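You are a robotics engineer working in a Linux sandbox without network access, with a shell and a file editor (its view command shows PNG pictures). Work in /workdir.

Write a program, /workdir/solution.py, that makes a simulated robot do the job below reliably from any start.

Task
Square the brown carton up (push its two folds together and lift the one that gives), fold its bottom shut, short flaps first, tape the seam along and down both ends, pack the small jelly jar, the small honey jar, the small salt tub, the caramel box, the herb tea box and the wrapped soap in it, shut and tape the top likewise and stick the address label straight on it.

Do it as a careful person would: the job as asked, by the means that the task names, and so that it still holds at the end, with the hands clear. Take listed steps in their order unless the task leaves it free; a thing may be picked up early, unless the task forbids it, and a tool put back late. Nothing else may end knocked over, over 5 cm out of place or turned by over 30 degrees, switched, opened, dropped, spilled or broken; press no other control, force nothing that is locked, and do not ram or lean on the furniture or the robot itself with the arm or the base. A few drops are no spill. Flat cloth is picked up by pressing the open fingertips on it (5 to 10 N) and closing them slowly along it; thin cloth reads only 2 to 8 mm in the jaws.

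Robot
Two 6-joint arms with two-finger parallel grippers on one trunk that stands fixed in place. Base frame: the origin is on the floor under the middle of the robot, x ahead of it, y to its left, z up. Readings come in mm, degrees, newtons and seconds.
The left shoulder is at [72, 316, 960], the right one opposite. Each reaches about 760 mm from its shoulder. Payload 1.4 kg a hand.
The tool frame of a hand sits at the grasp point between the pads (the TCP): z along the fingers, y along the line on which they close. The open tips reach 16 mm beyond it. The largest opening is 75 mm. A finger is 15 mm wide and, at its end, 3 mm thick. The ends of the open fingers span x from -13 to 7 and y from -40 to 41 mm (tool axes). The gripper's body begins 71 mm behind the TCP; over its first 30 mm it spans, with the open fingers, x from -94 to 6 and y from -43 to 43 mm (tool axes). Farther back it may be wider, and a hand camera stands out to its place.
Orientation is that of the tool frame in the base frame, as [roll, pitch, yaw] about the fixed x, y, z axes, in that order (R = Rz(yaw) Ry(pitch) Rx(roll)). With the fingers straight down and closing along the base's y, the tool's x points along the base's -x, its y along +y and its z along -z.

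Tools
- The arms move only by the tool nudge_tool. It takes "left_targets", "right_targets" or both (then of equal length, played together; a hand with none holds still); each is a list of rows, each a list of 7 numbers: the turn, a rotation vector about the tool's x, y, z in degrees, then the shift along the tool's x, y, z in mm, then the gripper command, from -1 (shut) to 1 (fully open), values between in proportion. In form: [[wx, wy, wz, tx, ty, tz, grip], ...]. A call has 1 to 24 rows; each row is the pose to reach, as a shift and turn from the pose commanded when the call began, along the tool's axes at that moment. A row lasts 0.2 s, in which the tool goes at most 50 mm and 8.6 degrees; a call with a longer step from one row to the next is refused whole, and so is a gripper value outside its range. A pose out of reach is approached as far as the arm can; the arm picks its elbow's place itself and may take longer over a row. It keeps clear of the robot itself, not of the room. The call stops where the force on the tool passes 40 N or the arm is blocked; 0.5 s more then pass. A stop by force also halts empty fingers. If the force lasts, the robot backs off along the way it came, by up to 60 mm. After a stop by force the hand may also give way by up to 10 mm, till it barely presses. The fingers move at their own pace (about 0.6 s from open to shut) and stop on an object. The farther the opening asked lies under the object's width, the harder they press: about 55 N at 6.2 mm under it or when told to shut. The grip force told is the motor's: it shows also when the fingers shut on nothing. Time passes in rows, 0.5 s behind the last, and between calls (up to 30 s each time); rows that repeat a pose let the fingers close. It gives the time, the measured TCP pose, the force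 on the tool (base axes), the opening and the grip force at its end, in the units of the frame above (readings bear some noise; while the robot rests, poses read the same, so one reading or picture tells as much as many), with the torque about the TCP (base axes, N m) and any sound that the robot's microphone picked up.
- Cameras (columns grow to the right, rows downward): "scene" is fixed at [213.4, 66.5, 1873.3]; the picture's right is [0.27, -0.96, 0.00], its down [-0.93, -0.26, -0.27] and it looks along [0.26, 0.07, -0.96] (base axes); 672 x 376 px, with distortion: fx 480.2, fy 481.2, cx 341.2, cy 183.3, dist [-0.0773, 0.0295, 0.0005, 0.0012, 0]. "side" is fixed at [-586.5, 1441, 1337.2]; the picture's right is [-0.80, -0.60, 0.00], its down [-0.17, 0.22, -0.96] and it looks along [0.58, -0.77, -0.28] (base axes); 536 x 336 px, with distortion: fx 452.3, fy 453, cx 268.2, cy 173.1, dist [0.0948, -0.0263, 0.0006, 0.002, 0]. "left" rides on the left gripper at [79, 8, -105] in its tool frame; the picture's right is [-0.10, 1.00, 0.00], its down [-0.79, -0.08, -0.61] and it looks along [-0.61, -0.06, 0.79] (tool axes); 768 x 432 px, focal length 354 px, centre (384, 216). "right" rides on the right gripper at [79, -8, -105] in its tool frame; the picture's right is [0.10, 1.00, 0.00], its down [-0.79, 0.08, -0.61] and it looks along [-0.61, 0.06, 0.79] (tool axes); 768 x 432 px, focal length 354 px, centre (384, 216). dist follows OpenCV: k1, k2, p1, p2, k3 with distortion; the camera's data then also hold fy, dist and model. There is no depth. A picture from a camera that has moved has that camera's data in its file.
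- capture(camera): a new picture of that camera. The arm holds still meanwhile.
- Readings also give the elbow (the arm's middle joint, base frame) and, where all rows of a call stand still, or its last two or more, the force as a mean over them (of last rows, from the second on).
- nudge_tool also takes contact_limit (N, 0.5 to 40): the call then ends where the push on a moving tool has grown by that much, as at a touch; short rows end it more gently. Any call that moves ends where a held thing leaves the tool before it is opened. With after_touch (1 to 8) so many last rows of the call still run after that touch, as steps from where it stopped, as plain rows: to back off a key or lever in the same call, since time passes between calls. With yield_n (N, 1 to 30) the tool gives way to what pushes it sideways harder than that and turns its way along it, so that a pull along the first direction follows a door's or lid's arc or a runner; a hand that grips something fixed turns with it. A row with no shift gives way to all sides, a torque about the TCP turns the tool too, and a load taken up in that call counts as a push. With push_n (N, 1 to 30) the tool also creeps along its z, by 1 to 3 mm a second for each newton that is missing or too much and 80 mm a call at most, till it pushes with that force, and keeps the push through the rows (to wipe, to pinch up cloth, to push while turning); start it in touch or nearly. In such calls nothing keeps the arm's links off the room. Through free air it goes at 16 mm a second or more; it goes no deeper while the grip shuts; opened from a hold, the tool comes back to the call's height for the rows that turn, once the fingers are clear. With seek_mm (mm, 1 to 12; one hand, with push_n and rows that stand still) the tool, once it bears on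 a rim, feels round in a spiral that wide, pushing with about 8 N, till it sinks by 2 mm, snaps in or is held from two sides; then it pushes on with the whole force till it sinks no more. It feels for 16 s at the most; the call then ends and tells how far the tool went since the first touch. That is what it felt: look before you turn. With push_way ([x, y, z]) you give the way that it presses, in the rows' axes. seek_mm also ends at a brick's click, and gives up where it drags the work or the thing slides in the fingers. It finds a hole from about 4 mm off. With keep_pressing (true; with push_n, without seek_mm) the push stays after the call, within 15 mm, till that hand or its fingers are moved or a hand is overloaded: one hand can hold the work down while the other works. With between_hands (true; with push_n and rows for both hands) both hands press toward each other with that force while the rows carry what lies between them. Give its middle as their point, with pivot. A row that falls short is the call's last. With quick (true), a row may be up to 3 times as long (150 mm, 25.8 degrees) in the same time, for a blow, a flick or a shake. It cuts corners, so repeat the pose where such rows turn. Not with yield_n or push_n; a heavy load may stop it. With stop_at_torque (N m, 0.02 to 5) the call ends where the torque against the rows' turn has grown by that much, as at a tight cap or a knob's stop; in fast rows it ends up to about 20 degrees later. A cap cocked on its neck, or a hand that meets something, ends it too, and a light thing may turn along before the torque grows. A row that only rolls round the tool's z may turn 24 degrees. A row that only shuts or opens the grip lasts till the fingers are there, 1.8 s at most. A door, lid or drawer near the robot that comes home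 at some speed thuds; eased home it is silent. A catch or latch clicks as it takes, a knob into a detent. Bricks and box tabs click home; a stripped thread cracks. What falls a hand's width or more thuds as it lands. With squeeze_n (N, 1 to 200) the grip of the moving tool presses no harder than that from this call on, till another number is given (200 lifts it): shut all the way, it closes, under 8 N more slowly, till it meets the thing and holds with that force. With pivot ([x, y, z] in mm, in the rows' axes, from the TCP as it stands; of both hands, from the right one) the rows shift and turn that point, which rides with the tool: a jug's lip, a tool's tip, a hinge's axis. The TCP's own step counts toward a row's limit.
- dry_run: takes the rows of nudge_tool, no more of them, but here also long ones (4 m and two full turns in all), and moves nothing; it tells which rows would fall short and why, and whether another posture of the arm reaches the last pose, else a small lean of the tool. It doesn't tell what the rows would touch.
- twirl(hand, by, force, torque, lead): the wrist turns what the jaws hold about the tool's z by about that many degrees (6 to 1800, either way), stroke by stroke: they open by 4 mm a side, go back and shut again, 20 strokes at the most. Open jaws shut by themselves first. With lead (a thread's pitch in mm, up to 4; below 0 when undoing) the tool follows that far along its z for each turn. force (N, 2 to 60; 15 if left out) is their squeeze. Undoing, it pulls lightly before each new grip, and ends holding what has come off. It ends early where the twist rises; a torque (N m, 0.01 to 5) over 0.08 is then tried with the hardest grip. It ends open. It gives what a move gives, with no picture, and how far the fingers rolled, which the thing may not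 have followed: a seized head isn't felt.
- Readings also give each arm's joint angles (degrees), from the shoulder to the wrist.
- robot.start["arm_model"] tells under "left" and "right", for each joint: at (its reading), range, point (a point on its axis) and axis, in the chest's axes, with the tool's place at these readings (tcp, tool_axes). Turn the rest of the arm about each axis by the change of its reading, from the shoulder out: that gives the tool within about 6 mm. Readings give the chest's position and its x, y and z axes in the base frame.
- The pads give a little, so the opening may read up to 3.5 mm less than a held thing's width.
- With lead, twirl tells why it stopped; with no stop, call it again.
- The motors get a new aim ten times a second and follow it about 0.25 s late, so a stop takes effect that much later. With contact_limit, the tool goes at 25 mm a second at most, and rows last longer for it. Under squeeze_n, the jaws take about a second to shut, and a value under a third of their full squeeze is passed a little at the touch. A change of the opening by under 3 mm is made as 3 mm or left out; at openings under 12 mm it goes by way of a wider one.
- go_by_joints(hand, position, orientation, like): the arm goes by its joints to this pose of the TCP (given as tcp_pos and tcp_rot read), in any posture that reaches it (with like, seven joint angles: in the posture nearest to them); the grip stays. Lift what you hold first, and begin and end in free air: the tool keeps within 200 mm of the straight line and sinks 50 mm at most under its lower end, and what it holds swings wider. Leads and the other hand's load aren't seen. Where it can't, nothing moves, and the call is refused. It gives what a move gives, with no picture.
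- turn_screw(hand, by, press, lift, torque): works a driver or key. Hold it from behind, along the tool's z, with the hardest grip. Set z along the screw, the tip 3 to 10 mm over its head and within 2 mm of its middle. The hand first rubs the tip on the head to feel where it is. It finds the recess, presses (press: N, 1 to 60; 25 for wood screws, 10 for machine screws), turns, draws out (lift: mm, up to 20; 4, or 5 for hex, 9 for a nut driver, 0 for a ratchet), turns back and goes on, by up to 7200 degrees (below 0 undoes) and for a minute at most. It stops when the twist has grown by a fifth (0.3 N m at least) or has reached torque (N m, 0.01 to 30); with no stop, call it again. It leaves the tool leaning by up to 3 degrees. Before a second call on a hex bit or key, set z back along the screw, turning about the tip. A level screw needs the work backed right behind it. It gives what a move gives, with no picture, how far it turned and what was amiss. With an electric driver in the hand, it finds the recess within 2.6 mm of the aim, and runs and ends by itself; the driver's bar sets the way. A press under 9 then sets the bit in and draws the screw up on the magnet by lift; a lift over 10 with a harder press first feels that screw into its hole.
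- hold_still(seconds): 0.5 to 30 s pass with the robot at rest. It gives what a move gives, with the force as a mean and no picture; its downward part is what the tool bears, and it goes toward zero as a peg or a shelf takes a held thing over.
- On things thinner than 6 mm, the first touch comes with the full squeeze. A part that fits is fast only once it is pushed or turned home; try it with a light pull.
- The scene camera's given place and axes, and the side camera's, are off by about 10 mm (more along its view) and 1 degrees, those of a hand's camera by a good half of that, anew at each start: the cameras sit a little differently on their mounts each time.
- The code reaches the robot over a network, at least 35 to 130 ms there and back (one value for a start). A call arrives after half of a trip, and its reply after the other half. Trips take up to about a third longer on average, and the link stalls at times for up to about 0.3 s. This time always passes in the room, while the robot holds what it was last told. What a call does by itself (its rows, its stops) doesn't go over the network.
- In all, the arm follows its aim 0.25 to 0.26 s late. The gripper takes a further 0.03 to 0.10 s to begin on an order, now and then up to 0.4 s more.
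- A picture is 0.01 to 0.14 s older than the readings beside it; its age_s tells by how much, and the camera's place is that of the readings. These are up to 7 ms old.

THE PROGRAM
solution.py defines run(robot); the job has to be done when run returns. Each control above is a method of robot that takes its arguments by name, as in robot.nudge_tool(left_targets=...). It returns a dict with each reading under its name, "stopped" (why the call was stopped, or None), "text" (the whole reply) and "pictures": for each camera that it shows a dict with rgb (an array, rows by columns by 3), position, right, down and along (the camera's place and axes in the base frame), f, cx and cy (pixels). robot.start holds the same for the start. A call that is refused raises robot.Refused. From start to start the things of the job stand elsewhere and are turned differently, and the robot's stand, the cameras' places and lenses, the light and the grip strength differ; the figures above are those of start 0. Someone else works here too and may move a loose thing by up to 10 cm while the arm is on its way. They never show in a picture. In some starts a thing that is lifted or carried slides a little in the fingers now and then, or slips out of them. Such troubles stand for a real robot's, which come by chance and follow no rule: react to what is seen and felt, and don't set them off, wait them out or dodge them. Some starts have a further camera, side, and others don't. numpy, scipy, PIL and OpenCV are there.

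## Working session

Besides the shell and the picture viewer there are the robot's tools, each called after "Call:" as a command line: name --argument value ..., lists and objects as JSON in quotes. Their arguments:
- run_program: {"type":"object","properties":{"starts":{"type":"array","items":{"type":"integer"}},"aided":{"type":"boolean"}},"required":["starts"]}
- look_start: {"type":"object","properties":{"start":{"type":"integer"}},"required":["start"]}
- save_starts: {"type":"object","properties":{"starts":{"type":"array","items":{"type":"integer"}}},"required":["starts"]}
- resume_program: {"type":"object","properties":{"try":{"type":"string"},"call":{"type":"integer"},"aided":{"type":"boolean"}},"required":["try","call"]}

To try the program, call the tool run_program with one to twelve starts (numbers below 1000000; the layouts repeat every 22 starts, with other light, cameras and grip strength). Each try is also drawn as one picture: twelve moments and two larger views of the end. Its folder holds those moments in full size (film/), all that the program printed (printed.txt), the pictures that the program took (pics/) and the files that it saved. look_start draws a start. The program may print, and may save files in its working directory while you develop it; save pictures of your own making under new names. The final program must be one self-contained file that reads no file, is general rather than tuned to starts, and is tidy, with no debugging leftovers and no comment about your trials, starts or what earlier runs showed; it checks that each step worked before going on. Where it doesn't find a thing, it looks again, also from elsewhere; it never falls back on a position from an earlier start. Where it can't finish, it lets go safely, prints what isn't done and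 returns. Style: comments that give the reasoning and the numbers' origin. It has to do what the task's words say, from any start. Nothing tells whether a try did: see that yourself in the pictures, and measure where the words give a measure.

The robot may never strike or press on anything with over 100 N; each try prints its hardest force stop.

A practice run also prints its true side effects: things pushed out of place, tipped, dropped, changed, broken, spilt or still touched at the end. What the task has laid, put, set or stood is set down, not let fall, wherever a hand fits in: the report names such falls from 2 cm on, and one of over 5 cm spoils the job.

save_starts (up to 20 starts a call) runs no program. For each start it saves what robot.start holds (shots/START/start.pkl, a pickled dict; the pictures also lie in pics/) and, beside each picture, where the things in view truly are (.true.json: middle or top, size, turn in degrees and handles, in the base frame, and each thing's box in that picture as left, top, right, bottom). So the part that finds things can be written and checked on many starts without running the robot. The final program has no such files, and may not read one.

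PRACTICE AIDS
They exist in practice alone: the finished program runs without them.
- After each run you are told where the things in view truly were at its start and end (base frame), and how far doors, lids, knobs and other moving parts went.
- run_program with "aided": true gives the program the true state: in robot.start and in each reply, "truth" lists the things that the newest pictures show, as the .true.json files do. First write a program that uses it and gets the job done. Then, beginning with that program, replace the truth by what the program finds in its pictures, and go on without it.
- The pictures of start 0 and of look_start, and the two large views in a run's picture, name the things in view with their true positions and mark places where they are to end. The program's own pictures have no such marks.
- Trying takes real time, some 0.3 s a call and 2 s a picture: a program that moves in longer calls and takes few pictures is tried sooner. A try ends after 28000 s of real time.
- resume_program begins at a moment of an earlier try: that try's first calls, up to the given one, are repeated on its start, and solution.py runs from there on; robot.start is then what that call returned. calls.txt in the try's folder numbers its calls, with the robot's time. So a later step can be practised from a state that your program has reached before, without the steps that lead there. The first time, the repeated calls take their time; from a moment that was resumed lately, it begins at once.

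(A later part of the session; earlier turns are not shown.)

```bash
cd /workdir; sed -n 1,175p src/d_things.py; grep -n "def \|^class " src/d_things.py | sed -n 20,60p; sed -n '/^def locate/,$p' src/d_things.py
```

```text
# =====================================================================================
# The things of the job. Sizes are measured; colour classes take
# warm = (r - b) / sum, green = (2 g - r - b) / sum and the brightness, all against the table.
# =====================================================================================
def card(warm, green, bright):
    return ramp(warm, 0.04, 0.18)


def lit_card(warm, green, bright):
    return np.clip(warm * bright / 0.22, 0, 1.3)


def brown(warm, green, bright):
    return np.minimum(ramp(warm, 0.05, 0.11), ramp(abs(green), 0.11, 0.07))


def vivid(warm, green, bright):
    return ramp(np.hypot(warm, green), 0.03, 0.17)


def grey(warm, green, bright):
    return np.minimum(ramp(np.hypot(warm, green), 0.07, 0.035), ramp(bright, 1.7, 1.3))


def gold(warm, green, bright):
    return np.minimum(ramp(warm, 0.07, 0.13), ramp(green, 0.045, 0.085))


def amber(warm, green, bright):
    return np.minimum(ramp(warm, 0.15, 0.25), ramp(green, -0.03, 0.01))


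def orange(warm, green, bright):
    return np.minimum(ramp(warm, 0.22, 0.3), ramp(abs(green + 0.07), 0.09, 0.05))


def red(warm, green, bright):
    return ramp(green, -0.12, -0.22)


def blue(warm, green, bright):
    return ramp(warm, -0.05, -0.16)


def leaf(warm, green, bright):
    return ramp(green - warm, 0.03, 0.13)


def white(warm, green, bright):
    return np.minimum(ramp(bright, 0.95, 1.65), ramp(np.hypot(warm, green), 0.13, 0.07))


def dark(warm, green, bright):
    return np.minimum(ramp(bright, 0.9, 0.7), ramp(warm, 0.0, -0.06))


LONG, SHORT, FLAP, CARD = 220.0, 150.0, 76.0, 4.0
HALF = SHORT / 2 + CARD  # from the seam to a long wall's outside
RIM = {'a': 47.0, 'n': 50.5}  # the flaps' creases over the walls' middle: short and long flaps
FLAPS = ('a+', 'a-', 'n+', 'n-')


class Carton(Thing):
    """x: the walls' middle (2), the long walls' heading, the walls' angle (90 is square), 4 flap angles.

    a runs along the long walls and n across them; a flap is named by the side that it hangs on.
    Lying on a long wall or on end, it has the flaps at work toward the robot; otherwise they are on top.
    """
    spread = V(25, 25, 10, 10, 6, 6, 6, 6)
    reaches, enough = (20, 14, 10, 7, 5, 3), (0.45, 60)

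    def __init__(self, x, state):
        super().__init__('carton', card, np.array(x, float))
        self.state = state  # 'lying', 'on flaps', 'on end' or 'upright'

    def placed(self, x):
        """The middle and the axes: along the long walls, across them, toward the flaps at work."""
        a = toward(x[2])
        if self.state == 'lying':
            return V(x[0], x[1], TABLE + CARD + SHORT / 2 * sind(x[3])), a, Z, np.cross(a, Z)
        if self.state == 'on end':
            return V(x[0], x[1], TABLE + CARD + LONG / 2), Z, np.cross(Z, a), -a
        return V(x[0], x[1], TABLE + RIM['n'] + (FLAP if self.state == 'on flaps' else CARD)), a, np.cross(Z, a), Z

    def panels(self, x):
        """Blocks for the walls, the flaps at work and the other flaps."""
        middle, a, n, w = self.placed(x)
        d = n * sind(x[3]) + a * cosd(x[3])
        walls, flaps, lower = [], [], []
        for key, angle in zip(FLAPS, x[4:]):
            sign, rim = (1 if key[1] == '+' else -1), RIM[key[0]]
            run, length, shift = (d, SHORT, a * LONG / 2) if key[0] == 'a' else (a, LONG, d * SHORT / 2)
            out = np.cross(run, w)
            out = out * np.sign(out @ shift) * sign
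            wall = middle + sign * shift + out * CARD / 2
            walls.append(block(wall, (length / 2, rim, CARD / 2), np.c_[run, w, out]))
            for group, up, t in ((flaps, w, angle), (lower, -w, 90 * (self.state in ('on end', 'upright')))):
                reach, face = up * cosd(t) - out * sind(t), up * sind(t) + out * cosd(t)
                hinge = wall + up * rim - out * CARD / 2
                group.append(block(hinge + reach * FLAP / 2 + face * CARD / 2,
                                   (length / 2 - 3, FLAP / 2, CARD / 2), np.c_[run, reach, face]))
        return walls, flaps, lower

    def parts(self, x):
        return [corners(b) for group in self.panels(x) for b in group]

    def blocks(self):
        return sum(self.panels(self.x), [])

    @property
    def yaws(self):
        return self.x[2] + np.arange(-48, 49, 8)

    def search(self, views, poses):
        """Scores poses by how much more card than anything else the carton's hull covers in the pictures."""
        hull = np.concatenate(self.parts(np.r_[0, 0, 0, self.x[3:]])) - Z * TABLE
        hull, score = hull[ConvexHull(hull.round(-1)).vertices], np.zeros(len(poses))
        along = toward(poses[:, 2])[:, None]
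        hulls = poses[:, None] * LEVEL + along * hull[:, :1] + np.cross(Z, along) * hull[:, 1:2] + Z * (TABLE + hull[:, 2:])
        for view in views:
            gain = cv2.resize((view.map(card) / FULL - 0.5) * (view.hidden == 0), None, fx=1 / 8, fy=1 / 8, interpolation=cv2.INTER_AREA)
            pixels, depth = view.project(hulls)
            area = (view.K[0, 0] * 200 / 8 / max(300, norm(self.p - view.eye))) ** 2
            for i in np.nonzero(depth.min(1) > 20)[0]:
                mask = np.zeros(gain.shape, np.uint8)
                fill(mask, (pixels[i] - 3.5) / 8)
                score[i] += gain[mask > 0].sum() / area
        return score

    @property
    def top(self):
        """The middle of the face that the shut flaps make."""
        return self.placed(self.x)[0] + Z * (RIM['n'] + 2)

    def expect(self, **angles):
        """Sets flap angles, named far (a+), near (a-), left (n+) and right (n-)."""
        for name, angle in angles.items():
            self.x[4 + ('far', 'near', 'left', 'right').index(name)] = angle


class Sheet(Thing):
    """The upper faces of the flat carton. Its cut edges lie in shadow, so these give the sharper outline."""
    spread = V(40, 40, 10)
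    reaches, enough = (20, 14, 8, 5, 3), (0.3, 60)
    yaws = np.arange(-150, -29, 6)

    def __init__(self, x=None):
        super().__init__('flat carton', lit_card, x)

    def parts(self, x):
        a = toward(x[2])  # to the right; the short wall lies on the left and slopes down to its fold
        faces = []
        for u0, u1, w0, w1 in ((-185, -35, -47, 47), (-35, 185, -50.5, 50.5), (-182, -39, 47, 123),
                               (-182, -39, -123, -47), (-31, 181, 50.5, 126.5), (-31, 181, -126.5, -50.5)):
            faces.append(np.array([V(x[0], x[1], TABLE + 13 + min(u + 35, 0) * 0.035) + a * u + np.cross(Z, a) * w
                                   for u in (u0, u1) for w in (w0, w1)]))
        return faces

    def blocks(self):
        return [block(self.p + Z * 7, (185, 127, 7), rot(Z, self.x[2]))]

    def probes(self):
        inside = grid(np.linspace(-165, 165, 6), np.linspace(-108, 108, 4), [10])
        outside = np.r_[grid((-205, 205), (-90, 0, 90), [5]), grid(np.linspace(-150, 150, 4), (-147, 147), [5])]
        return [(inside, card, 1), (outside, card, 0)]


def ring(radius, z, count=8):
    return toward(np.arange(count) * 360 / count) * radius + Z * z


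def rim(half_length, half_width, z):
    u, w = np.linspace(-half_length, half_length, 9), np.linspace(-half_width, half_width, 7)
    return np.r_[grid(u, w[[0, -1]], [z]), grid(u[[0, -1]], w, [z])]

111:    def yaws(self):
114:    def search(self, views, poses):
131:    def top(self):
135:    def expect(self, **angles):
141:class Sheet(Thing):
147:    def __init__(self, x=None):
150:    def parts(self, x):
159:    def blocks(self):
162:    def probes(self):
168:def ring(radius, z, count=8):
172:def rim(half_length, half_width, z):
177:def local(x, points):
188:class Item(Thing):
189:    def __init__(self, name):
195:    def solid(self, x):
201:    def parts(self, x):
205:    def bulk(self):
208:    def blocks(self):
211:    def probes(self):
217:class Gun(Thing):
222:    def __init__(self, x=None):
225:    def parts(self, x):
229:    def bulk(self):
232:    def blocks(self):
236:    def probes(self):
241:class Label(Thing):
245:    def __init__(self, height=75.0):
249:    def parts(self, x):
252:    def bulk(self):
255:    def blocks(self):
259:    def probes(self):
264:class Board(Thing):
269:    def __init__(self):
272:    def face(self, points):
275:    def parts(self, x):
278:    def blocks(self):
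281:    def probes(self):
288:    def bulk(self):
291:    def confirm(self, views, others, pose):
296:def locate(bot, views, thing, near=None, within=130):
318:def find_fence(views):
def locate(bot, views, thing, near=None, within=130):
    """Searches the table, or the part round `near`, and fits the best match. Tells whether it is convincing."""
    xs, ys = (np.arange(230, 960, 10), np.arange(-650, 800, 10)) if near is None else \
        (np.arange(c - within, c + within + 1, 10) for c in near[:2])
    poses = grid(xs, ys, thing.yaws)
    for box in bot.obstacles(thing):
        poses = poses[block_distance(poses * LEVEL + Z * box[0][2], box) > 12]
    score = thing.search(views, poses)
    before, trials = thing.x, [(False, 0, 0, thing.x)]
    for _ in range(3):
        pose, thing.score = poses[score.argmax()], score.max()
        if thing.score < 0.015 or max(trial[:2] for trial in trials) > (True, thing.enough[0] + 0.12):
            break
        for turn in thing.turns:
            thing.x = before
            trials.append((thing.confirm(views, bot.things, pose + Z * turn), thing.support, thing.found, thing.x))
        score = score * (norm((poses - pose) * V(1, 1, 2 * (len(thing.yaws) > 1))) > 40)
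    good, thing.support, thing.found, x = max(trials, key=lambda trial: trial[:2])
    thing.x = x if good else before
    return good


def find_fence(views):
    """The y at which the grey table ends on the right. A fence may stand right there."""
    ys = np.arange(-440, -800, -10.0)
    points = grid(np.arange(430, 800, 20), ys, [TABLE]).reshape(-1, len(ys), 3)
    total, count = (a.sum(0) for a in sightings(views, grey, points))
    share = total / (count + 1)
    return ys[np.cumsum(share - 0.45).argmax()]
```

```bash
cd /workdir; sed -n '/^class Thing/,$p' src/c_see.py
```

```text
class Thing:
    """Something to be seen: x holds its pose, `spread` how far a fit may expect to move each entry."""
    spread = V(25, 25, 15)
    reaches, enough = (12, 8, 5, 3), (0.45, 15)  # for a fit: the search widths, and the least support and points
    yaws, turns = (0,), (0,)  # the headings that a search tries, and those that the fits after it add

    def __init__(self, name, colour, x=None):
        self.name, self.colour, self.x = name, colour, x
        self.support = 0.0  # the share of its visible outline that the last fit found
        self.found = 0  # the number of outline points that it found

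    @property
    def p(self):
        return V(self.x[0], self.x[1], TABLE)

    def parts(self, x):
        raise NotImplementedError

    def search(self, views, poses):
        """Scores poses by the thing's probes: groups of (points in its axes, colour, wanted 1 or 0).

        Each group gives the mean agreement over all sightings of its points; the worst group counts most.
        """
        score, alive = np.ones(len(poses)), np.arange(len(poses))
        for points, colour, wanted in self.probes():
            for some in np.array_split(alive, len(alive) // 8000 + 1):
                along = toward(poses[some, 2])[:, None]
                world = (poses[some, None] * LEVEL + along * points[:, :1]
                         + np.cross(Z, along) * points[:, 1:2] + Z * (TABLE + points[:, 2:]))
                total, count = (a.sum(1) for a in sightings(views, colour, world))
                score[some] *= (total if wanted else count - total) / (count + 0.3 * len(points))
            keep = score[alive] >= 0.25 * score[alive].max()
            score[alive[~keep]] = 0
            alive = alive[keep]
        return score

    def bulk(self):
        """The parts that can hide other things."""
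        return self.parts(self.x)

    def confirm(self, views, others, pose):
        """Fits the outline from this pose on, and tells whether enough of it was there."""
        self.x = pose if self.x is None else np.r_[pose, self.x[3:]]
        fit(views, [self], others, self.reaches)
        return self.support > self.enough[0] and self.found > self.enough[1]


def outline(view, thing, others):
    """Points every 5 px on the thing's outline: the corners they lie between, pixels, normals."""
    shape = view.hidden.shape
    own, hidden = np.zeros(shape, np.uint8), view.hidden.copy()
    for other in others:
        if other is not thing and other.x is not None:
            for part in other.bulk():
                pixels, depth = view.project(part)
                if depth.min() > 20:
                    fill(hidden, pixels + 3 * unit(pixels - pixels.mean(0)))
    rows, first = [], 0
    for part in thing.parts(thing.x):
        pixels, depth = view.project(part)
        if depth.min() > 20:
            fill(own, pixels)
            hull = cv2.convexHull(pixels.astype(np.float32), returnPoints=False)[:, 0]
            for i, j in zip(hull, np.roll(hull, -1)):
                edge = pixels[j] - pixels[i]
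                count = min(int(norm(edge) / 5 + 0.6), 200)
                if count:
                    t = (np.arange(count) + 0.5) / count
                    normal = unit(V(edge[1], -edge[0]))
                    # Even steps in the picture are uneven along the edge itself.
                    rows.append(np.c_[np.full((count, 2), (first + i, first + j)),
                                      t * depth[i] / (t * depth[i] + (1 - t) * depth[j]),
                                      pixels[i] + t[:, None] * edge, np.tile(normal, (count, 1))])
        first += len(part)
    rows = np.concatenate(rows) if rows else np.zeros((0, 7))
    rows = rows[(rows[:, 3:5] > 6).all(1) & (rows[:, 3:5] < V(*shape[::-1]) - 7).all(1)]
    u, v = np.rint(rows[:, 3:5] + 2.5 * rows[:, 5:]).astype(int).T
    return rows[(own[v, u] == 0) & (hidden[v, u] == 0)], hidden


def find_edges(image, hidden, rows, reach):
    """For each outline point, how far out along its normal the colour steps down, and how much."""
    half = max(2.0, reach / 3)
    steps = np.arange(-reach - half, reach + half + 0.01, half / 4)
    grid = (rows[:, None, 3:5] + rows[:, None, 5:] * steps[:, None]).astype(np.float32)
    values = cv2.remap(image, grid[..., 0], grid[..., 1], cv2.INTER_LINEAR)
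    blind = cv2.remap(hidden, grid[..., 0], grid[..., 1], cv2.INTER_NEAREST, borderValue=1)
    window = np.lib.stride_tricks.sliding_window_view
    drop = window(values, 9, 1) @ V(1, 1, 1, 1, 0, -1, -1, -1, -1) / (4 * FULL) * (window(blind, 9, 1).max(-1) == 0)
    steps = steps[4:-4]
    k = (drop * (1 - 0.3 * abs(steps) / reach)).argmax(1)
    i, inner = np.arange(len(k)), k.clip(1, len(steps) - 2)
    a, b, c = drop[i, inner - 1], drop[i, inner], drop[i, inner + 1]
    offset = steps[inner] + half / 4 * np.clip(0.5 * (a - c) / np.minimum(a - 2 * b + c, -1e-6), -1, 1)
    return offset, b * (k == inner)


SCENE_SPREAD = V(8, 8, 15, 0.8, 0.8, 0.8)  # the scene camera is told to about 10 mm and 1 degree
SHAKE = V(1, 1, 1, 0.15, 0.15, 0.15)  # what calibration leaves of one picture's own error


def fit(views, things, others=(), reaches=(12, 8, 5, 3, 3), calibrate=False, spread=None):
    """Gauss-Newton fit of the things' poses, with the edges searched ever nearer (px)."""
    cameras = {v.arm: v.error for v in views} if calibrate else {}
    errors = list(cameras.values())
    shakes = [np.zeros(6) for _ in views]
    for t in things:
        t.x = np.array(t.x, float)
    unknown = errors + [t.x for t in things] + shakes
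    sigma = np.concatenate([arm.spread if arm else SCENE_SPREAD for arm in cameras]
                           + [t.spread if spread is None else spread for t in things] + [SHAKE] * len(views))
    first = dict(zip(map(id, unknown), np.cumsum([0] + [len(u) for u in unknown])))
    prior = np.concatenate([arm.usual if arm else np.zeros(6) for arm in cameras] + unknown[len(errors):])

    def columns(u):
        return slice(first[id(u)], first[id(u)] + len(u))

    for reach in reaches:
        H, g = np.diag(sigma ** -2.0), (prior - np.concatenate(unknown)) / sigma ** 2
        points = [np.concatenate(t.parts(t.x)) for t in things]
        slopes = [np.stack([(np.concatenate(t.parts(t.x + 0.1 * d)) - P) / 0.1 for d in np.eye(len(t.x))], -1)
                  for t, P in zip(things, points)]
        counts = np.zeros((len(things), 2))
        for view, shake in zip(views, shakes):
            eye, axes = view.pose(view.error)
            view.eye, view.axes = eye + shake[:3], rv(shake[3:]) @ axes
            if calibrate:
                moved = [view.pose(view.error + 0.01 * d) for d in np.eye(len(view.error))]
                sway = np.array([np.r_[e - eye, rotvec(a @ axes.T)] for e, a in moved]).T / 0.01
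            for thing, P, dP, count in zip(things, points, slopes, counts):
                rows, hidden = outline(view, thing, others)
                if len(rows) < 3:
                    continue
                zoom = view.K[0, 0] / norm(thing.p - view.eye)  # px per mm
                offset, drop = find_edges(view.map(thing.colour), hidden, rows, max(3, reach * min(1, 1.5 * zoom)))
                i, j, t = rows[:, 0].astype(int), rows[:, 1].astype(int), rows[:, 2:3]
                sight = P[i] * (1 - t) + P[j] * t - view.eye
                n = rows[:, 5:]
                pull = np.c_[n, -(n * rows[:, 3:5]).sum(1)] @ view.K @ view.axes.T / (sight @ view.axes[:, 2:])
                J = np.zeros((len(rows), len(prior)))
                J[:, columns(thing.x)] = np.einsum('ni,nik->nk', pull, dP[i] * (1 - t[..., None]) + dP[j] * t[..., None])
                J[:, columns(shake)] = -np.c_[pull, np.radians(np.cross(sight, pull))]
                if calibrate:
                    J[:, columns(view.error)] = J[:, columns(shake)] @ sway
                scale = max(1.0, reach / 3)
                weight = ramp(drop, 0.15, 0.45) / (scale ** 2 + offset ** 2)
                H += J.T @ (J * weight[:, None])
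                g += J.T @ (weight * offset)
                count += ((drop > 0.2) & (abs(offset) < 2)).sum(), len(rows)
        step = np.linalg.solve(H, g)
        for u in unknown:
            u += step[columns(u)]
    for arm in filter(None, cameras):
        arm.recalibrate()
    for view in views:
        view.eye, view.axes = view.pose(view.error)
    doubt = np.sqrt(np.diag(np.linalg.inv(H)))
    for thing, (found, tried) in zip(things, counts):
        thing.found, thing.support, thing.doubt = int(found), found / max(tried, 1), doubt[columns(thing.x)]


def grid(xs, ys, zs):
    return np.stack(np.meshgrid(xs, ys, zs, indexing='ij'), -1).reshape(-1, 3).astype(float)


def find_mount(arm, views):
    """Where the camera sits on the hand, from the two open fingertips.

    They are what stays dark in all pictures. Their ends lie at (4.3, +-39, 16) in tool axes.
    """
    grey = np.max([v.rgb.mean(-1) for v in views], 0)
    dark = (grey < 0.5 * (np.percentile(grey[300:350, 150:620], 20) + np.median(grey[110:150, 220:550])))
    count, labels = cv2.connectedComponents(dark.astype(np.uint8))
    tips = []
    for x0, x1 in ((220, 384), (384, 550)):
        finger = np.bincount(labels[260:300, x0:x1].ravel(), minlength=count + 1)[1:].argmax() + 1
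        ys, xs = np.nonzero(labels[:, x0:x1] == finger)
        if len(ys):
            tips.append((x0 + xs[ys <= ys.min() + 2].mean(), ys.min() - 1.0, 1))
    if len(tips) == 2:
        view = views[0]
        rays = unit(V(*tips) @ np.linalg.inv(view.K).T @ view.mount[1].T)
        across = [np.eye(3) - np.outer(r, r) for r in rays]
        ends = [V(4.3, k * (view.gap / 2 + 1.5), 16) for k in (-1, 1)]
        eye = np.linalg.solve(sum(across), sum(A @ e for A, e in zip(across, ends)))
        if norm(eye - view.mount[0]) < 40 and max(norm(A @ (e - eye)) for A, e in zip(across, ends)) < 1.5:
            arm.error[CAM_SHIFT] = arm.usual[CAM_SHIFT] = eye - view.mount[0]
            arm.spread[CAM_SHIFT] = 0.7
            return True
    return False
```

```bash
cd /workdir; for s in 7 10 11; do echo == $s; sed -n '/CKPT turn/,/CKPT pack/p' runs/102_start$s/log.txt | grep -v "^ r \|^   r " | grep "saw\|recog\|FAILED" | cut -c1-190; done; cat dev/sm.sh dev/l1.sh; ls runs | tail -30 | tr '\n' ' '
```

```text
== 7
    saw carton [490. -51. -35.  88.  88.  87.  97.  83.] moved 8 sup 0.79/314 sc 0.48 cpu 0.2 err None  c [441, -113, 846] yaw -35.0 tilt 90; cin [485, -51, 891] yaw -35.0 tilt None; bb=90 f
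    saw carton [491. -52. -36.  88.  88.  87.  96.  79.] moved inf sup 0.80/317 sc 0.50 cpu 1.4 err None  c [441, -113, 846] yaw -35.0 tilt 90; cin [485, -51, 891] yaw -35.0 tilt None; bb=90
    saw carton [490. -51. -36.  88.  88.  84.  96.  76.] moved inf sup 0.77/308 sc 0.49 cpu 1.5 err None  c [441, -113, 846] yaw -35.0 tilt 90; cin [485, -51, 891] yaw -35.0 tilt None; bb=90
    saw carton [503. -43. -33.  87.  86.  83.  95.  75.] moved 15 sup 0.47/145 sc 0.44 cpu 0.6 err None  c [441, -113, 846] yaw -35.0 tilt 90; cin [485, -51, 891] yaw -35.0 tilt None; bb=90 
    recognise on flaps [0.0, 0.49] [547. -80. -34.  92.  89.  89.  97.  75.]
    saw carton [539. -88. -30.  94.  91.  90. 102.  69.] moved 10 sup 0.51/200 sc 0.50 cpu 0.6 err None  c [519, -152, 833] yaw 63.0 tilt 87; cin [593, -105, 837] yaw 63.0 tilt None; fb=90 l
    saw carton [546. -83. -33.  93.  91.  90. 107.  69.] moved 4 sup 0.56/227 sc 0.49 cpu 0.6 err None  c [520, -148, 833] yaw 59.0 tilt 87; cin [597, -105, 837] yaw 59.0 tilt None; fb=90 lb
    saw carton [546. -83. -33.  93.  91.  89. 113.  69.] moved 1 sup 0.57/231 sc 0.49 cpu 0.4 err None  c [520, -148, 833] yaw 59.0 tilt 87; cin [597, -105, 837] yaw 59.0 tilt None; fb=90 lb
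    saw carton [546. -83. -33.  93.  91.  89. 119.  69.] moved 1 sup 0.58/233 sc 0.51 cpu 0.4 err None  c [520, -148, 833] yaw 59.0 tilt 87; cin [597, -105, 837] yaw 59.0 tilt None; fb=90 lb
    saw carton [546. -83. -33.  93.  91.  90. 124.  69.] moved 1 sup 0.58/233 sc 0.51 cpu 0.2 err None  c [520, -148, 833] yaw 59.0 tilt 87; cin [597, -105, 837] yaw 59.0 tilt None; fb=90 lb
    saw carton [546. -83. -33.  93.  92.  89. 130.  69.] moved 1 sup 0.55/231 sc 0.49 cpu 0.6 err None  c [520, -148, 833] yaw 59.0 tilt 87; cin [597, -105, 837] yaw 59.0 tilt None; fb=90 lb
    saw carton [546. -82. -33.  93.  92.  90. 134.  70.] moved 1 sup 0.56/228 sc 0.49 cpu 0.6 err None  c [520, -148, 833] yaw 59.0 tilt 87; cin [597, -105, 837] yaw 59.0 tilt None; fb=90 lb
    saw carton [546. -82. -33.  93.  92.  90. 138.  70.] moved 1 sup 0.57/229 sc 0.48 cpu 0.6 err None  c [520, -148, 833] yaw 59.0 tilt 87; cin [597, -105, 837] yaw 59.0 tilt None; fb=90 lb
    saw carton [546. -82. -33.  93.  92.  90. 140.  70.] moved 1 sup 0.57/235 sc 0.49 cpu 0.7 err None  c [520, -148, 833] yaw 59.0 tilt 87; cin [597, -105, 837] yaw 59.0 tilt None; fb=90 lb
    saw carton [546. -82. -33.  93.  92.  90. 142.  70.] moved 1 sup 0.56/233 sc 0.49 cpu 0.6 err None  c [520, -148, 833] yaw 59.0 tilt 87; cin [597, -105, 837] yaw 59.0 tilt None; fb=90 lb
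FAILED turn the carton could not be pushed into place
== 10
    saw carton [485. -32. -34.  88.  86.  84.  84.  91.] moved 7 sup 0.74/251 sc 0.52 cpu 0.2 err None  c [439, -90, 846] yaw -33.0 tilt 90; cin [481, -25, 891] yaw -33.0 tilt None; bb=90 fb
    recognise on end [0.71, 0.51] [550. -68. -36.  91.   4.   0.   2.   1.]
    saw carton [549. -68. -36.  90.   5.   1.   1.   1.] moved inf sup 0.71/280 sc 0.56 cpu 1.5 err None  c [503, -132, 833] yaw 55.0 tilt 87; cin [584, -94, 837] yaw 55.0 tilt None; bb=90 f
    saw carton [549. -68. -36.  90.   6.   1.   2.   1.] moved inf sup 0.74/285 sc 0.56 cpu 1.5 err None  c [503, -132, 833] yaw 55.0 tilt 87; cin [584, -94, 837] yaw 55.0 tilt None; bb=90 f
    saw carton [544. -71. -42.  93.   3.  -0.   9.  -4.] moved 7 sup 0.47/159 sc 0.44 cpu 0.6 err None  c [503, -132, 833] yaw 55.0 tilt 87; cin [584, -94, 837] yaw 55.0 tilt None; fb=90 lb=
FAILED turn the right hand cannot reach [377. -31. 953.]
== 11
    saw carton [496. -50. -32.  87.  80.  88.  48.  69.] moved 18 sup 0.72/294 sc 0.51 cpu 0.2 err None  c [447, -114, 846] yaw -31.0 tilt 90; cin [487, -49, 891] yaw -31.0 tilt None; bb=90 
    saw carton [497. -51. -32.  87.  80.  88.  47.  71.] moved inf sup 0.73/299 sc 0.55 cpu 1.3 err None  c [448, -114, 846] yaw -31.0 tilt 90; cin [488, -49, 891] yaw -31.0 tilt None; bb=90
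    saw carton [497. -50. -31.  87.  80.  88.  46.  74.] moved inf sup 0.74/305 sc 0.55 cpu 1.3 err None  c [449, -114, 846] yaw -31.0 tilt 90; cin [489, -49, 891] yaw -31.0 tilt None; bb=90
    saw carton [497. -50. -31.  87.  80.  88.  44.  76.] moved inf sup 0.72/299 sc 0.55 cpu 1.4 err None  c [449, -114, 846] yaw -31.0 tilt 90; cin [489, -49, 891] yaw -31.0 tilt None; bb=90
    saw carton [498. -50. -31.  87.  78.  87.  42.  82.] moved inf sup 0.74/313 sc 0.54 cpu 1.4 err None  c [449, -114, 846] yaw -31.0 tilt 90; cin [489, -49, 891] yaw -31.0 tilt None; bb=90
    recognise on end [0.76] [565. -84. -31.  92.   3.   0.   5.  -1.]
    saw carton [559. -87. -35.  92.   3.   0.   6.  -2.] moved 7 sup 0.51/199 sc 0.43 cpu 0.6 err None  c [522, -152, 833] yaw 60.0 tilt 87; cin [599, -107, 837] yaw 60.0 tilt None; fb=90 lb
    recognise upright [0.91] [465.   6. -32.  92.   3.   5.   5.   0.]
#!/bin/bash
# summary of a run: last stage, failure, oddities
for f in /workdir/runs/${1}*/log.txt; do d=$(dirname $f); echo "== $(basename $d) $(grep CKPT $f | tail -1 | cut -d' ' -f2,4,6) $(grep FAILED $f | cut -c1-150)"; grep -E '^ *(tape [0-9]|label [TF]|!)' $f | sed -E 's/ +/ /g' | cut -c1-100 | head -${2:-6}; done
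#!/bin/bash
# l1.sh run start from-pattern [to-pattern]
sed -n "/${3:-.}/,/${4:-^ZZZ}/p" /workdir/runs/${1}_start${2}/log.txt | sed -E 's/\[ +/[/g; s/ +/ /g; s/\. / /g; s/\.\]/]/g; s/ sc [0-9.]+//; s/ err None//; s/ cpu [0-9.]+//; s/ c \[[^;]*;//; s/ tilt None//; s/<[a-z_]+//; s/ [a-z]+=0\b//g; s/ [a-z]+=-0\b//g; s/^(#[0-9]+) t[0-9]+/\1/' | cut -c1-170
096_start15 096_start16 096_start17 096_start18 096_start19 096_start20 096_start21 096_start5 096_start9 097_start9 098_start5 099_start9 100_start9 101_start9 102_start0 102_start10 102_start11 102_start12 102_start13 102_start2 102_start3 102_start4 102_start5 102_start6 102_start7 102_start8 103_start12 104_start0 105_start0 106_start0 
```

```bash
cd /workdir; cat > dev/sup.py <<'E'
import re,glob,sys,numpy as np
rows=[]
for f in sorted(sum([glob.glob(f'runs/{r}_*/log.txt') for r in sys.argv[1:]],[])):
    stage=None; prev=''
    for l in open(f):
        if l.startswith('CKPT'): stage=l.split()[1]
        m=re.match(r'\s+(saw carton|glance) \[([^\]]*)\] moved (\S+) sup ([\d.]+)/(\d+).*cin \[(\S+), (\S+), (\S+)\] yaw (\S+)',l)
        if m:
            x=np.array(m[2].split(),float); t=np.array([m[6],m[7],m[8],m[9]],float)
            if not(t[2]>885 or 815<t[2]<830): continue
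            rows.append((stage,m[1][0],float(m[4]),int(m[5]),np.hypot(*(x[:2]-t[:2])),abs((x[2]-t[3]+45)%90-45),f[5:16],prev))
        if l.startswith('#'): prev=l.split()[2]
import collections
for kind in 'sg':
  for lo,hi in ((0,.5),(.5,.55),(.55,.6),(.6,.65),(.65,.7),(.7,.8),(.8,1.1)):
    r=[q for q in rows if q[1]==kind and lo<=q[2]<hi]
    if r: print(kind,lo,len(r),'err',np.percentile([q[4] for q in r],[50,90,100]).round(),'yaw',np.percentile([q[5] for q in r],[50,90,100]).round(),dict(collections.Counter(q[7][:18] for q in r)) if lo<.65 else '')
E
python3 dev/sup.py 102 096
```

```text
s 0 1 err [20. 20. 20.] yaw [2. 2. 2.] {'go<tip_over': 1}
s 0.6 5 err [5. 7. 8.] yaw [1. 1. 1.] {'go<tip_over': 1, 'lift<fold_short': 1, 'go<watch': 3}
s 0.65 9 err [6. 8. 9.] yaw [1. 1. 1.] 
s 0.7 69 err [ 5.  8. 10.] yaw [0. 1. 2.] 
s 0.8 42 err [4. 8. 9.] yaw [0. 1. 1.] 
g 0 15 err [  6. 103. 126.] yaw [ 2. 24. 38.] {'lift<fold_short': 13, 'press_short<fold_s': 2}
g 0.5 8 err [4. 6. 9.] yaw [1. 3. 3.] {'lift<fold_short': 5, 'press_short<fold_s': 3}
g 0.55 5 err [2. 6. 6.] yaw [0. 2. 2.] {'press_short<fold_s': 3, 'lift<fold_short': 2}
g 0.6 5 err [3. 7. 8.] yaw [0. 0. 0.] {'lift<fold_short': 3, 'press_short<fold_s': 2}
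g 0.7 2 err [4. 6. 6.] yaw [0. 0. 0.] 
g 0.8 5 err [4. 5. 5.] yaw [1. 1. 1.] 
```

```bash
cd /workdir; cat >> dev/sup.py <<'E'
print(sorted((q[2],q[3],round(q[4]),q[6]) for q in rows if q[1]=='g' and q[2]<.55))
E
python3 dev/sup.py 102 096 | tail -1; dev/l1.sh 102 13 "CKPT fold" | head -50
```

```text
[(0.07, 30, 111, '096_start9/'), (0.08, 27, 72, '096_start17'), (0.09, 34, 126, '096_start9/'), (0.17, 46, 59, '102_start13'), (0.29, 118, 90, '102_start13'), (0.36, 122, 4, '096_start9/'), (0.43, 195, 4, '102_start0/'), (0.43, 223, 8, '102_start4/'), (0.45, 227, 6, '096_start16'), (0.46, 180, 6, '096_start20'), (0.46, 190, 6, '102_start10'), (0.46, 190, 7, '102_start3/'), (0.48, 172, 3, '102_start10'), (0.48, 199, 4, '102_start11'), (0.49, 180, 1, '102_start8/'), (0.5, 161, 9, '102_start11'), (0.5, 189, 1, '096_start13'), (0.52, 214, 4, '102_start0/'), (0.52, 254, 1, '096_start19'), (0.53, 207, 4, '102_start6/'), (0.53, 274, 4, '096_start1/'), (0.54, 195, 4, '102_start11'), (0.54, 253, 5, '096_start21')]
CKPT fold call 149 t 224
#150 go | r [567 -120 1014] e[-1 -1 0] f[0.1 0.1 -0.2] g0
 saw carton [461 -20 -27 83 -1 1 1 4] moved 19 sup 0.92/168 cin [452, -18, 892] yaw -26.0; bb=-1 lb=1 bw=98 lw=82 rw=82
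#153 fold_far | r [584 -89 960] e[-2 0 1] f[0.8 0.1 -1.6] g0
#154 fold_far | r [574 -78 954] e[1 2 -4] f[-2.2 -0.1 0.7] g0 | l [336 -16 965] e[2 0 4] f[0.3 -0.7 0.1] g3
#155 fold_far | r [559 -73 954] e[0 -2 -3] f[-3.4 0.5 0.4] g0 | l [334 -14 965] e[0 1 4] f[2.2 -1.1 0.2] g3
#156 fold_far | r [545 -65 951] e[1 -4 -1] f[-3.7 0.7 0.9] g0 | l [331 -13 964] e[-2 3 3] f[3.1 -1.7 -0.2] g3
#157 fold_far | r [536 -57 946] e[3 -4 2] f[-3.8 1.6 0.5] g0 | l [331 -13 964] e[-2 3 3] f[3.2 -2.1 -0.2] g3
#158 fold_far | r [531 -49 941] e[8 -3 8] f[-5 2.4 -0.9] g0 | l [331 -13 965] e[-2 3 4] f[3.7 -2.7 -0.5] g3
#159 fold_far | r [526 -44 935] e[10 -2 12] f[-4.6 3.1 -3.5] g0 | l [331 -13 964] e[-2 3 3] f[3.9 -2.8 -0.3] g3
#160 fold_far | r [524 -40 929] e[11 -1 20] f[-3 4 -7.6] g0 CLEAR5 | l [332 -13 964] e[-2 3 3] f[3.8 -3 -0.3] g3
#161 fold_far | r [525 -35 927] e[14 2 30] f[0.5 5.4 -14.9] g0 CLEAR-1 | l [332 -13 963] e[-1 3 2] f[2.8 -3.5 -0.4] g3 CLEAR5
#162 fold_far | r [536 -29 923] e[24 8 39] f[2.3 6.1 -20.2] g0 CLEAR-3 | l [332 -13 962] e[-2 3 1] f[0.9 -4 -0.2] g3 CLEAR-2
#163 fold_far | r [546 -29 917] e[30 11 45] f[2.7 5.3 -22.3] g0 CLEAR-1 | l [332 -12 961] e[-1 4 0] f[1 -3.4 -0.5] g3 CLEAR-3
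#164 press_down | r [547 -28 917] e[31 11 45] f[0.1 3.9 -22.3] g0 CLEAR-1
#165 press_down | r [545 -31 917] e[30 9 45] f[-1.5 3.1 -22.6] g0 CLEAR-0
#166 press_down | r [545 -32 913] e[29 8 41] f[-2.4 2.7 -21.8] g0 CLEAR-0
#167 press_down | r [544 -32 913] e[29 8 42] f[-2.9 2.5 -21.8] g0 CLEAR-0
#168 fold_far | r [574 -81 914] e[0 -1 2] f[0.7 0.3 -1.5] g0 CLEAR2 | l [331 -12 961] e[-2 3 0] f[0.7 -0.7 -0.2] g3 CLEAR-0
#169 go | r [587 -87 1010] e[-1 3 -4] f[0.5 -0.1 -0.9] g0
 saw carton [450 -18 -29 82 -8 -1 1 3] moved 11 sup 0.71/137 cin [449, -20, 891] yaw -29.0; bb=-1 lb=3 rb=37 bw=94 lw=86 rw=86
#172 fold_far | r [571 -88 954] e[-1 2 -4] f[-0.6 -0.4 1.4] g0
#173 fold_far | r [549 -78 947] e[-10 3 -10] f[-1.3 -0.7 1.9] g0 | l [338 -15 962] e[4 1 1] f[0.5 -0.3 -0.1] g3
#174 fold_far | r [535 -68 947] e[-10 2 -9] f[-0.8 -0.5 1.7] g0 | l [337 -15 962] e[4 1 1] f[0.6 -0.1 -0 ] g3
#175 fold_far | r [532 -61 951] e[0 -1 0] f[-0.6 -0.5 1.9] g0 | l [337 -15 962] e[3 1 1] f[0 0.2 0 ] g3
#176 fold_far | r [526 -55 948] e[6 -4 5] f[-1.7 -0.2 1.9] g0 | l [338 -14 962] e[4 2 1] f[-0.2 -0.1 -0.2] g3
#177 fold_far | r [517 -48 938] e[6 -4 5] f[-2.2 0.8 0.4] g0 | l [336 -15 962] e[3 1 1] f[0.8 -0.4 0 ] g3
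#178 fold_far | r [513 -44 931] e[8 -4 9] f[-2.1 1.4 -1.6] g0 | l [336 -14 962] e[3 2 1] f[0.8 -0.7 -0 ] g3
#179 fold_far | r [511 -39 924] e[10 -2 15] f[-0.9 2.3 -5.1] g0 | l [337 -14 962] e[3 2 1] f[0.4 -1.5 -0.5] g3
#180 fold_far | r [517 -35 920] e[17 1 24] f[0.6 3.2 -10.2] g0 | l [337 -14 962] e[3 2 1] f[-0.2 -1.9 -0.2] g3
#181 fold_far | r [504 -35 880] e[4 2 -3] f[-1.1 1.7 -8.2] g0 | l [337 -13 962] e[3 3 1] f[-0.1 -2.6 -0.3] g3
#182 fold_far | r [502 -37 875] e[-1 2 5] f[2.2 2 -11.1] g0 | l [337 -13 962] e[3 3 1] f[1.3 -1.2 -0.2] g3
#183 fold_far | r [547 -54 928] e[-13 26 16] f[5 -1.8 -5.1] g0 | l [353 -22 964] e[19 -6 3] f[-3.5 2.2 0.3] g3
#184 fold_short | l [347 -19 965] e[12 -3 4] f[-2.1 0.8 -0.2] g38
#185 lift | l [342 -19 1014] e[6 -2 2] f[-0.5 1.2 1.4] g38
 glance [450 -18 -29 82 63 -1 1 3] moved 0 sup 0.17/46 cin [498, -52, 891] yaw -31.0; bb=-2 fb=1 rb=45 bw=96 rw=84
#189 bend_near | l [366 93 990] e[1 0 -4] f[0.3 0.1 1.6] g75 | r [560 -82 912] e[0 -1 1] f[0.8 0 -0.9] g0
#190 bend_near | l [370 89 951] e[0 -1 1] f[0.3 0.1 -1.4] g75 | r [556 -82 878] e[-4 -1 -4] f[1.5 0.8 -2.4] g0
#191 bend_near | l [390 74 952] e[9 -6 2] f[0.7 -0.6 -1.6] g75 | r [550 -79 872] e[-10 2 -9] f[0.8 1.2 -3.2] g0
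#192 bend_near | l [403 67 949] e[10 -5 1] f[0 -0 -0.9] g75 | r [549 -79 871] e[-10 2 -10] f[0.9 1 -2.9] g0
#193 bend_near | l [407 63 944] e[1 0 -1] f[-0.2 -0.1 -1.1] g75 | r [552 -80 872] e[-8 2 -9] f[1 0.3 -1.3] g0
#194 bend_near | l [413 59 934] e[-2 3 -3] f[-0.1 -0.2 -1.5] g75 | r [552 -80 872] e[-8 1 -9] f[1.1 0.3 -1.3] g0
#195 bend_near | l [418 53 926] e[-3 2 -1] f[0.6 -0.9 -2.4] g75 | r [552 -80 872] e[-8 1 -9] f[1.1 0.3 -1.3] g0
#196 bend_near | l [420 52 913] e[-5 4 -1] f[0.3 -1 -4.6] g75 | r [552 -80 872] e[-8 1 -9] f[1.1 0.3 -1.3] g0
#197 bend_near | l [422 49 905] e[-5 2 4] f[0.3 -1 -6.7] g75 | r [552 -80 872] e[-8 1 -9] f[1.1 0.3 -1.3] g0
#198 bend_near | l [426 46 898] e[-1 -1 4] f[-0.2 -0.4 -8 ] g75 | r [552 -80 872] e[-8 1 -9] f[1.1 0.3 -1.3] g0
 TRUE cin [514, -63, 891] yaw -30.0; bb=-2 fb=1 lb=15 rb=47 bw=95 lw=85 rw=85
#200 bend_near | l [407 61 944] e[-2 0 -2] f[-0.2 0.6 1.2] g75 | r [519 -50 943] e[0 1 0] f[-1.3 -0.9 1.5] g0 CLEAR-14
#201 press_short | l [398 91 941] e[0 -1 1] f[-0.3 0.9 1.4] g60
 glance [450 -18 -29 82 63 50 1 3] moved 0 sup 0.29/118 cin [524, -70, 891] yaw -30.0; bb=-2 fb=1 lb=1 rb=47 bw=95 lw=85 rw=85
```

```bash
cd /workdir; for f in runs/102_*/log.txt runs/096_*/log.txt; do echo $(dirname $f | cut -c6-) $(grep "recognise lying" $f | tail -1 | sed -E 's/ +/ /g' | cut -d'[' -f3) $(sed -n '/recognise lying/,/CKPT long/p' $f | grep -o "lw=[0-9]*" | head -5 | tr '\n' ' '); done
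```

```text
102_start0 459. -15. -102. 92. 0. 1. -2. -2.] lw=88 lw=88 lw=93 lw=91 lw=90
102_start10 484. 45. -103. 92. -1. 2. -6. -1.] lw=92 lw=91 lw=87 lw=87 lw=87
102_start11 500. 23. -99. 92. 2. 1. -4. 0.] lw=92 lw=91 lw=89 lw=89 lw=87
102_start12 475. 83. -87. 93. 3. 0. -2. 1.] lw=86 lw=83 lw=83 lw=89 lw=88
102_start13 493. 35. -91. 80. 0. 0. 0. 0.] lw=92 lw=82 lw=86 lw=85 lw=85
102_start2 469. 18. -95. 92. 0. 3. -2. -3.] lw=92 lw=92 lw=88 lw=88 lw=88
102_start3 487. 80. -94. 92. 3. 1. -2. -0.] lw=88 lw=88 lw=85 lw=87 lw=87
102_start4 462. -8. -106. 92. 0. 1. 1. -2.] lw=89 lw=89 lw=92 lw=89 lw=89
102_start5 446. -39. -101. 80. 0. 0. 0. 0.]
102_start6 479. 49. -103. 93. 2. 1. -3. 0.] lw=89 lw=89 lw=91 lw=89 lw=89
102_start7 483. 31. -96. 92. 3. 1. -4. 1.] lw=89 lw=89 lw=91 lw=91 lw=91
102_start8 457. -49. -110. 92. 2. 1. -1. -0.] lw=92 lw=91 lw=87 lw=87 lw=87
096_start1 469. 26. -96. 92. -1. 1. -2. -4.] lw=92 lw=90 lw=87 lw=87 lw=87
096_start13 474. 53. -96. 92. 2. 1. -5. -1.] lw=92 lw=88 lw=88 lw=88 lw=86
096_start14 465. 20. -106. 92. 2. 1. -0. -0.] lw=92 lw=92 lw=92 lw=87 lw=87
096_start15 469. 89. -96. 90. -1. 1. 2. -2.] lw=92 lw=88 lw=85
096_start16 484. 58. -99. 92. -1. 2. -1. -2.] lw=92 lw=90 lw=87 lw=87 lw=87
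096_start17 478. 24. -103. 92. 2. 2. -4. -1.] lw=92 lw=90 lw=87 lw=87 lw=88
096_start18 469. 13. -95. 92. 0. 2. -3. -2.] lw=92
096_start19 459. 52. -102. 93. 2. 1. -4. -1.] lw=92 lw=89 lw=88 lw=87 lw=87
096_start20 477. 21. -104. 93. 2. 1. -3. -0.] lw=92 lw=90 lw=87 lw=87 lw=87
096_start21 479. 64. -97. 92. 2. 1. -0. -0.] lw=92 lw=91 lw=87 lw=87 lw=88
096_start5 446. -41. -101. 80. 0. 0. 0. 0.] lw=93 lw=94 lw=94
096_start9 481. 91. -97. 92. 1. 1. -1. -0.] lw=92 lw=91 lw=87 lw=87 lw=87
```

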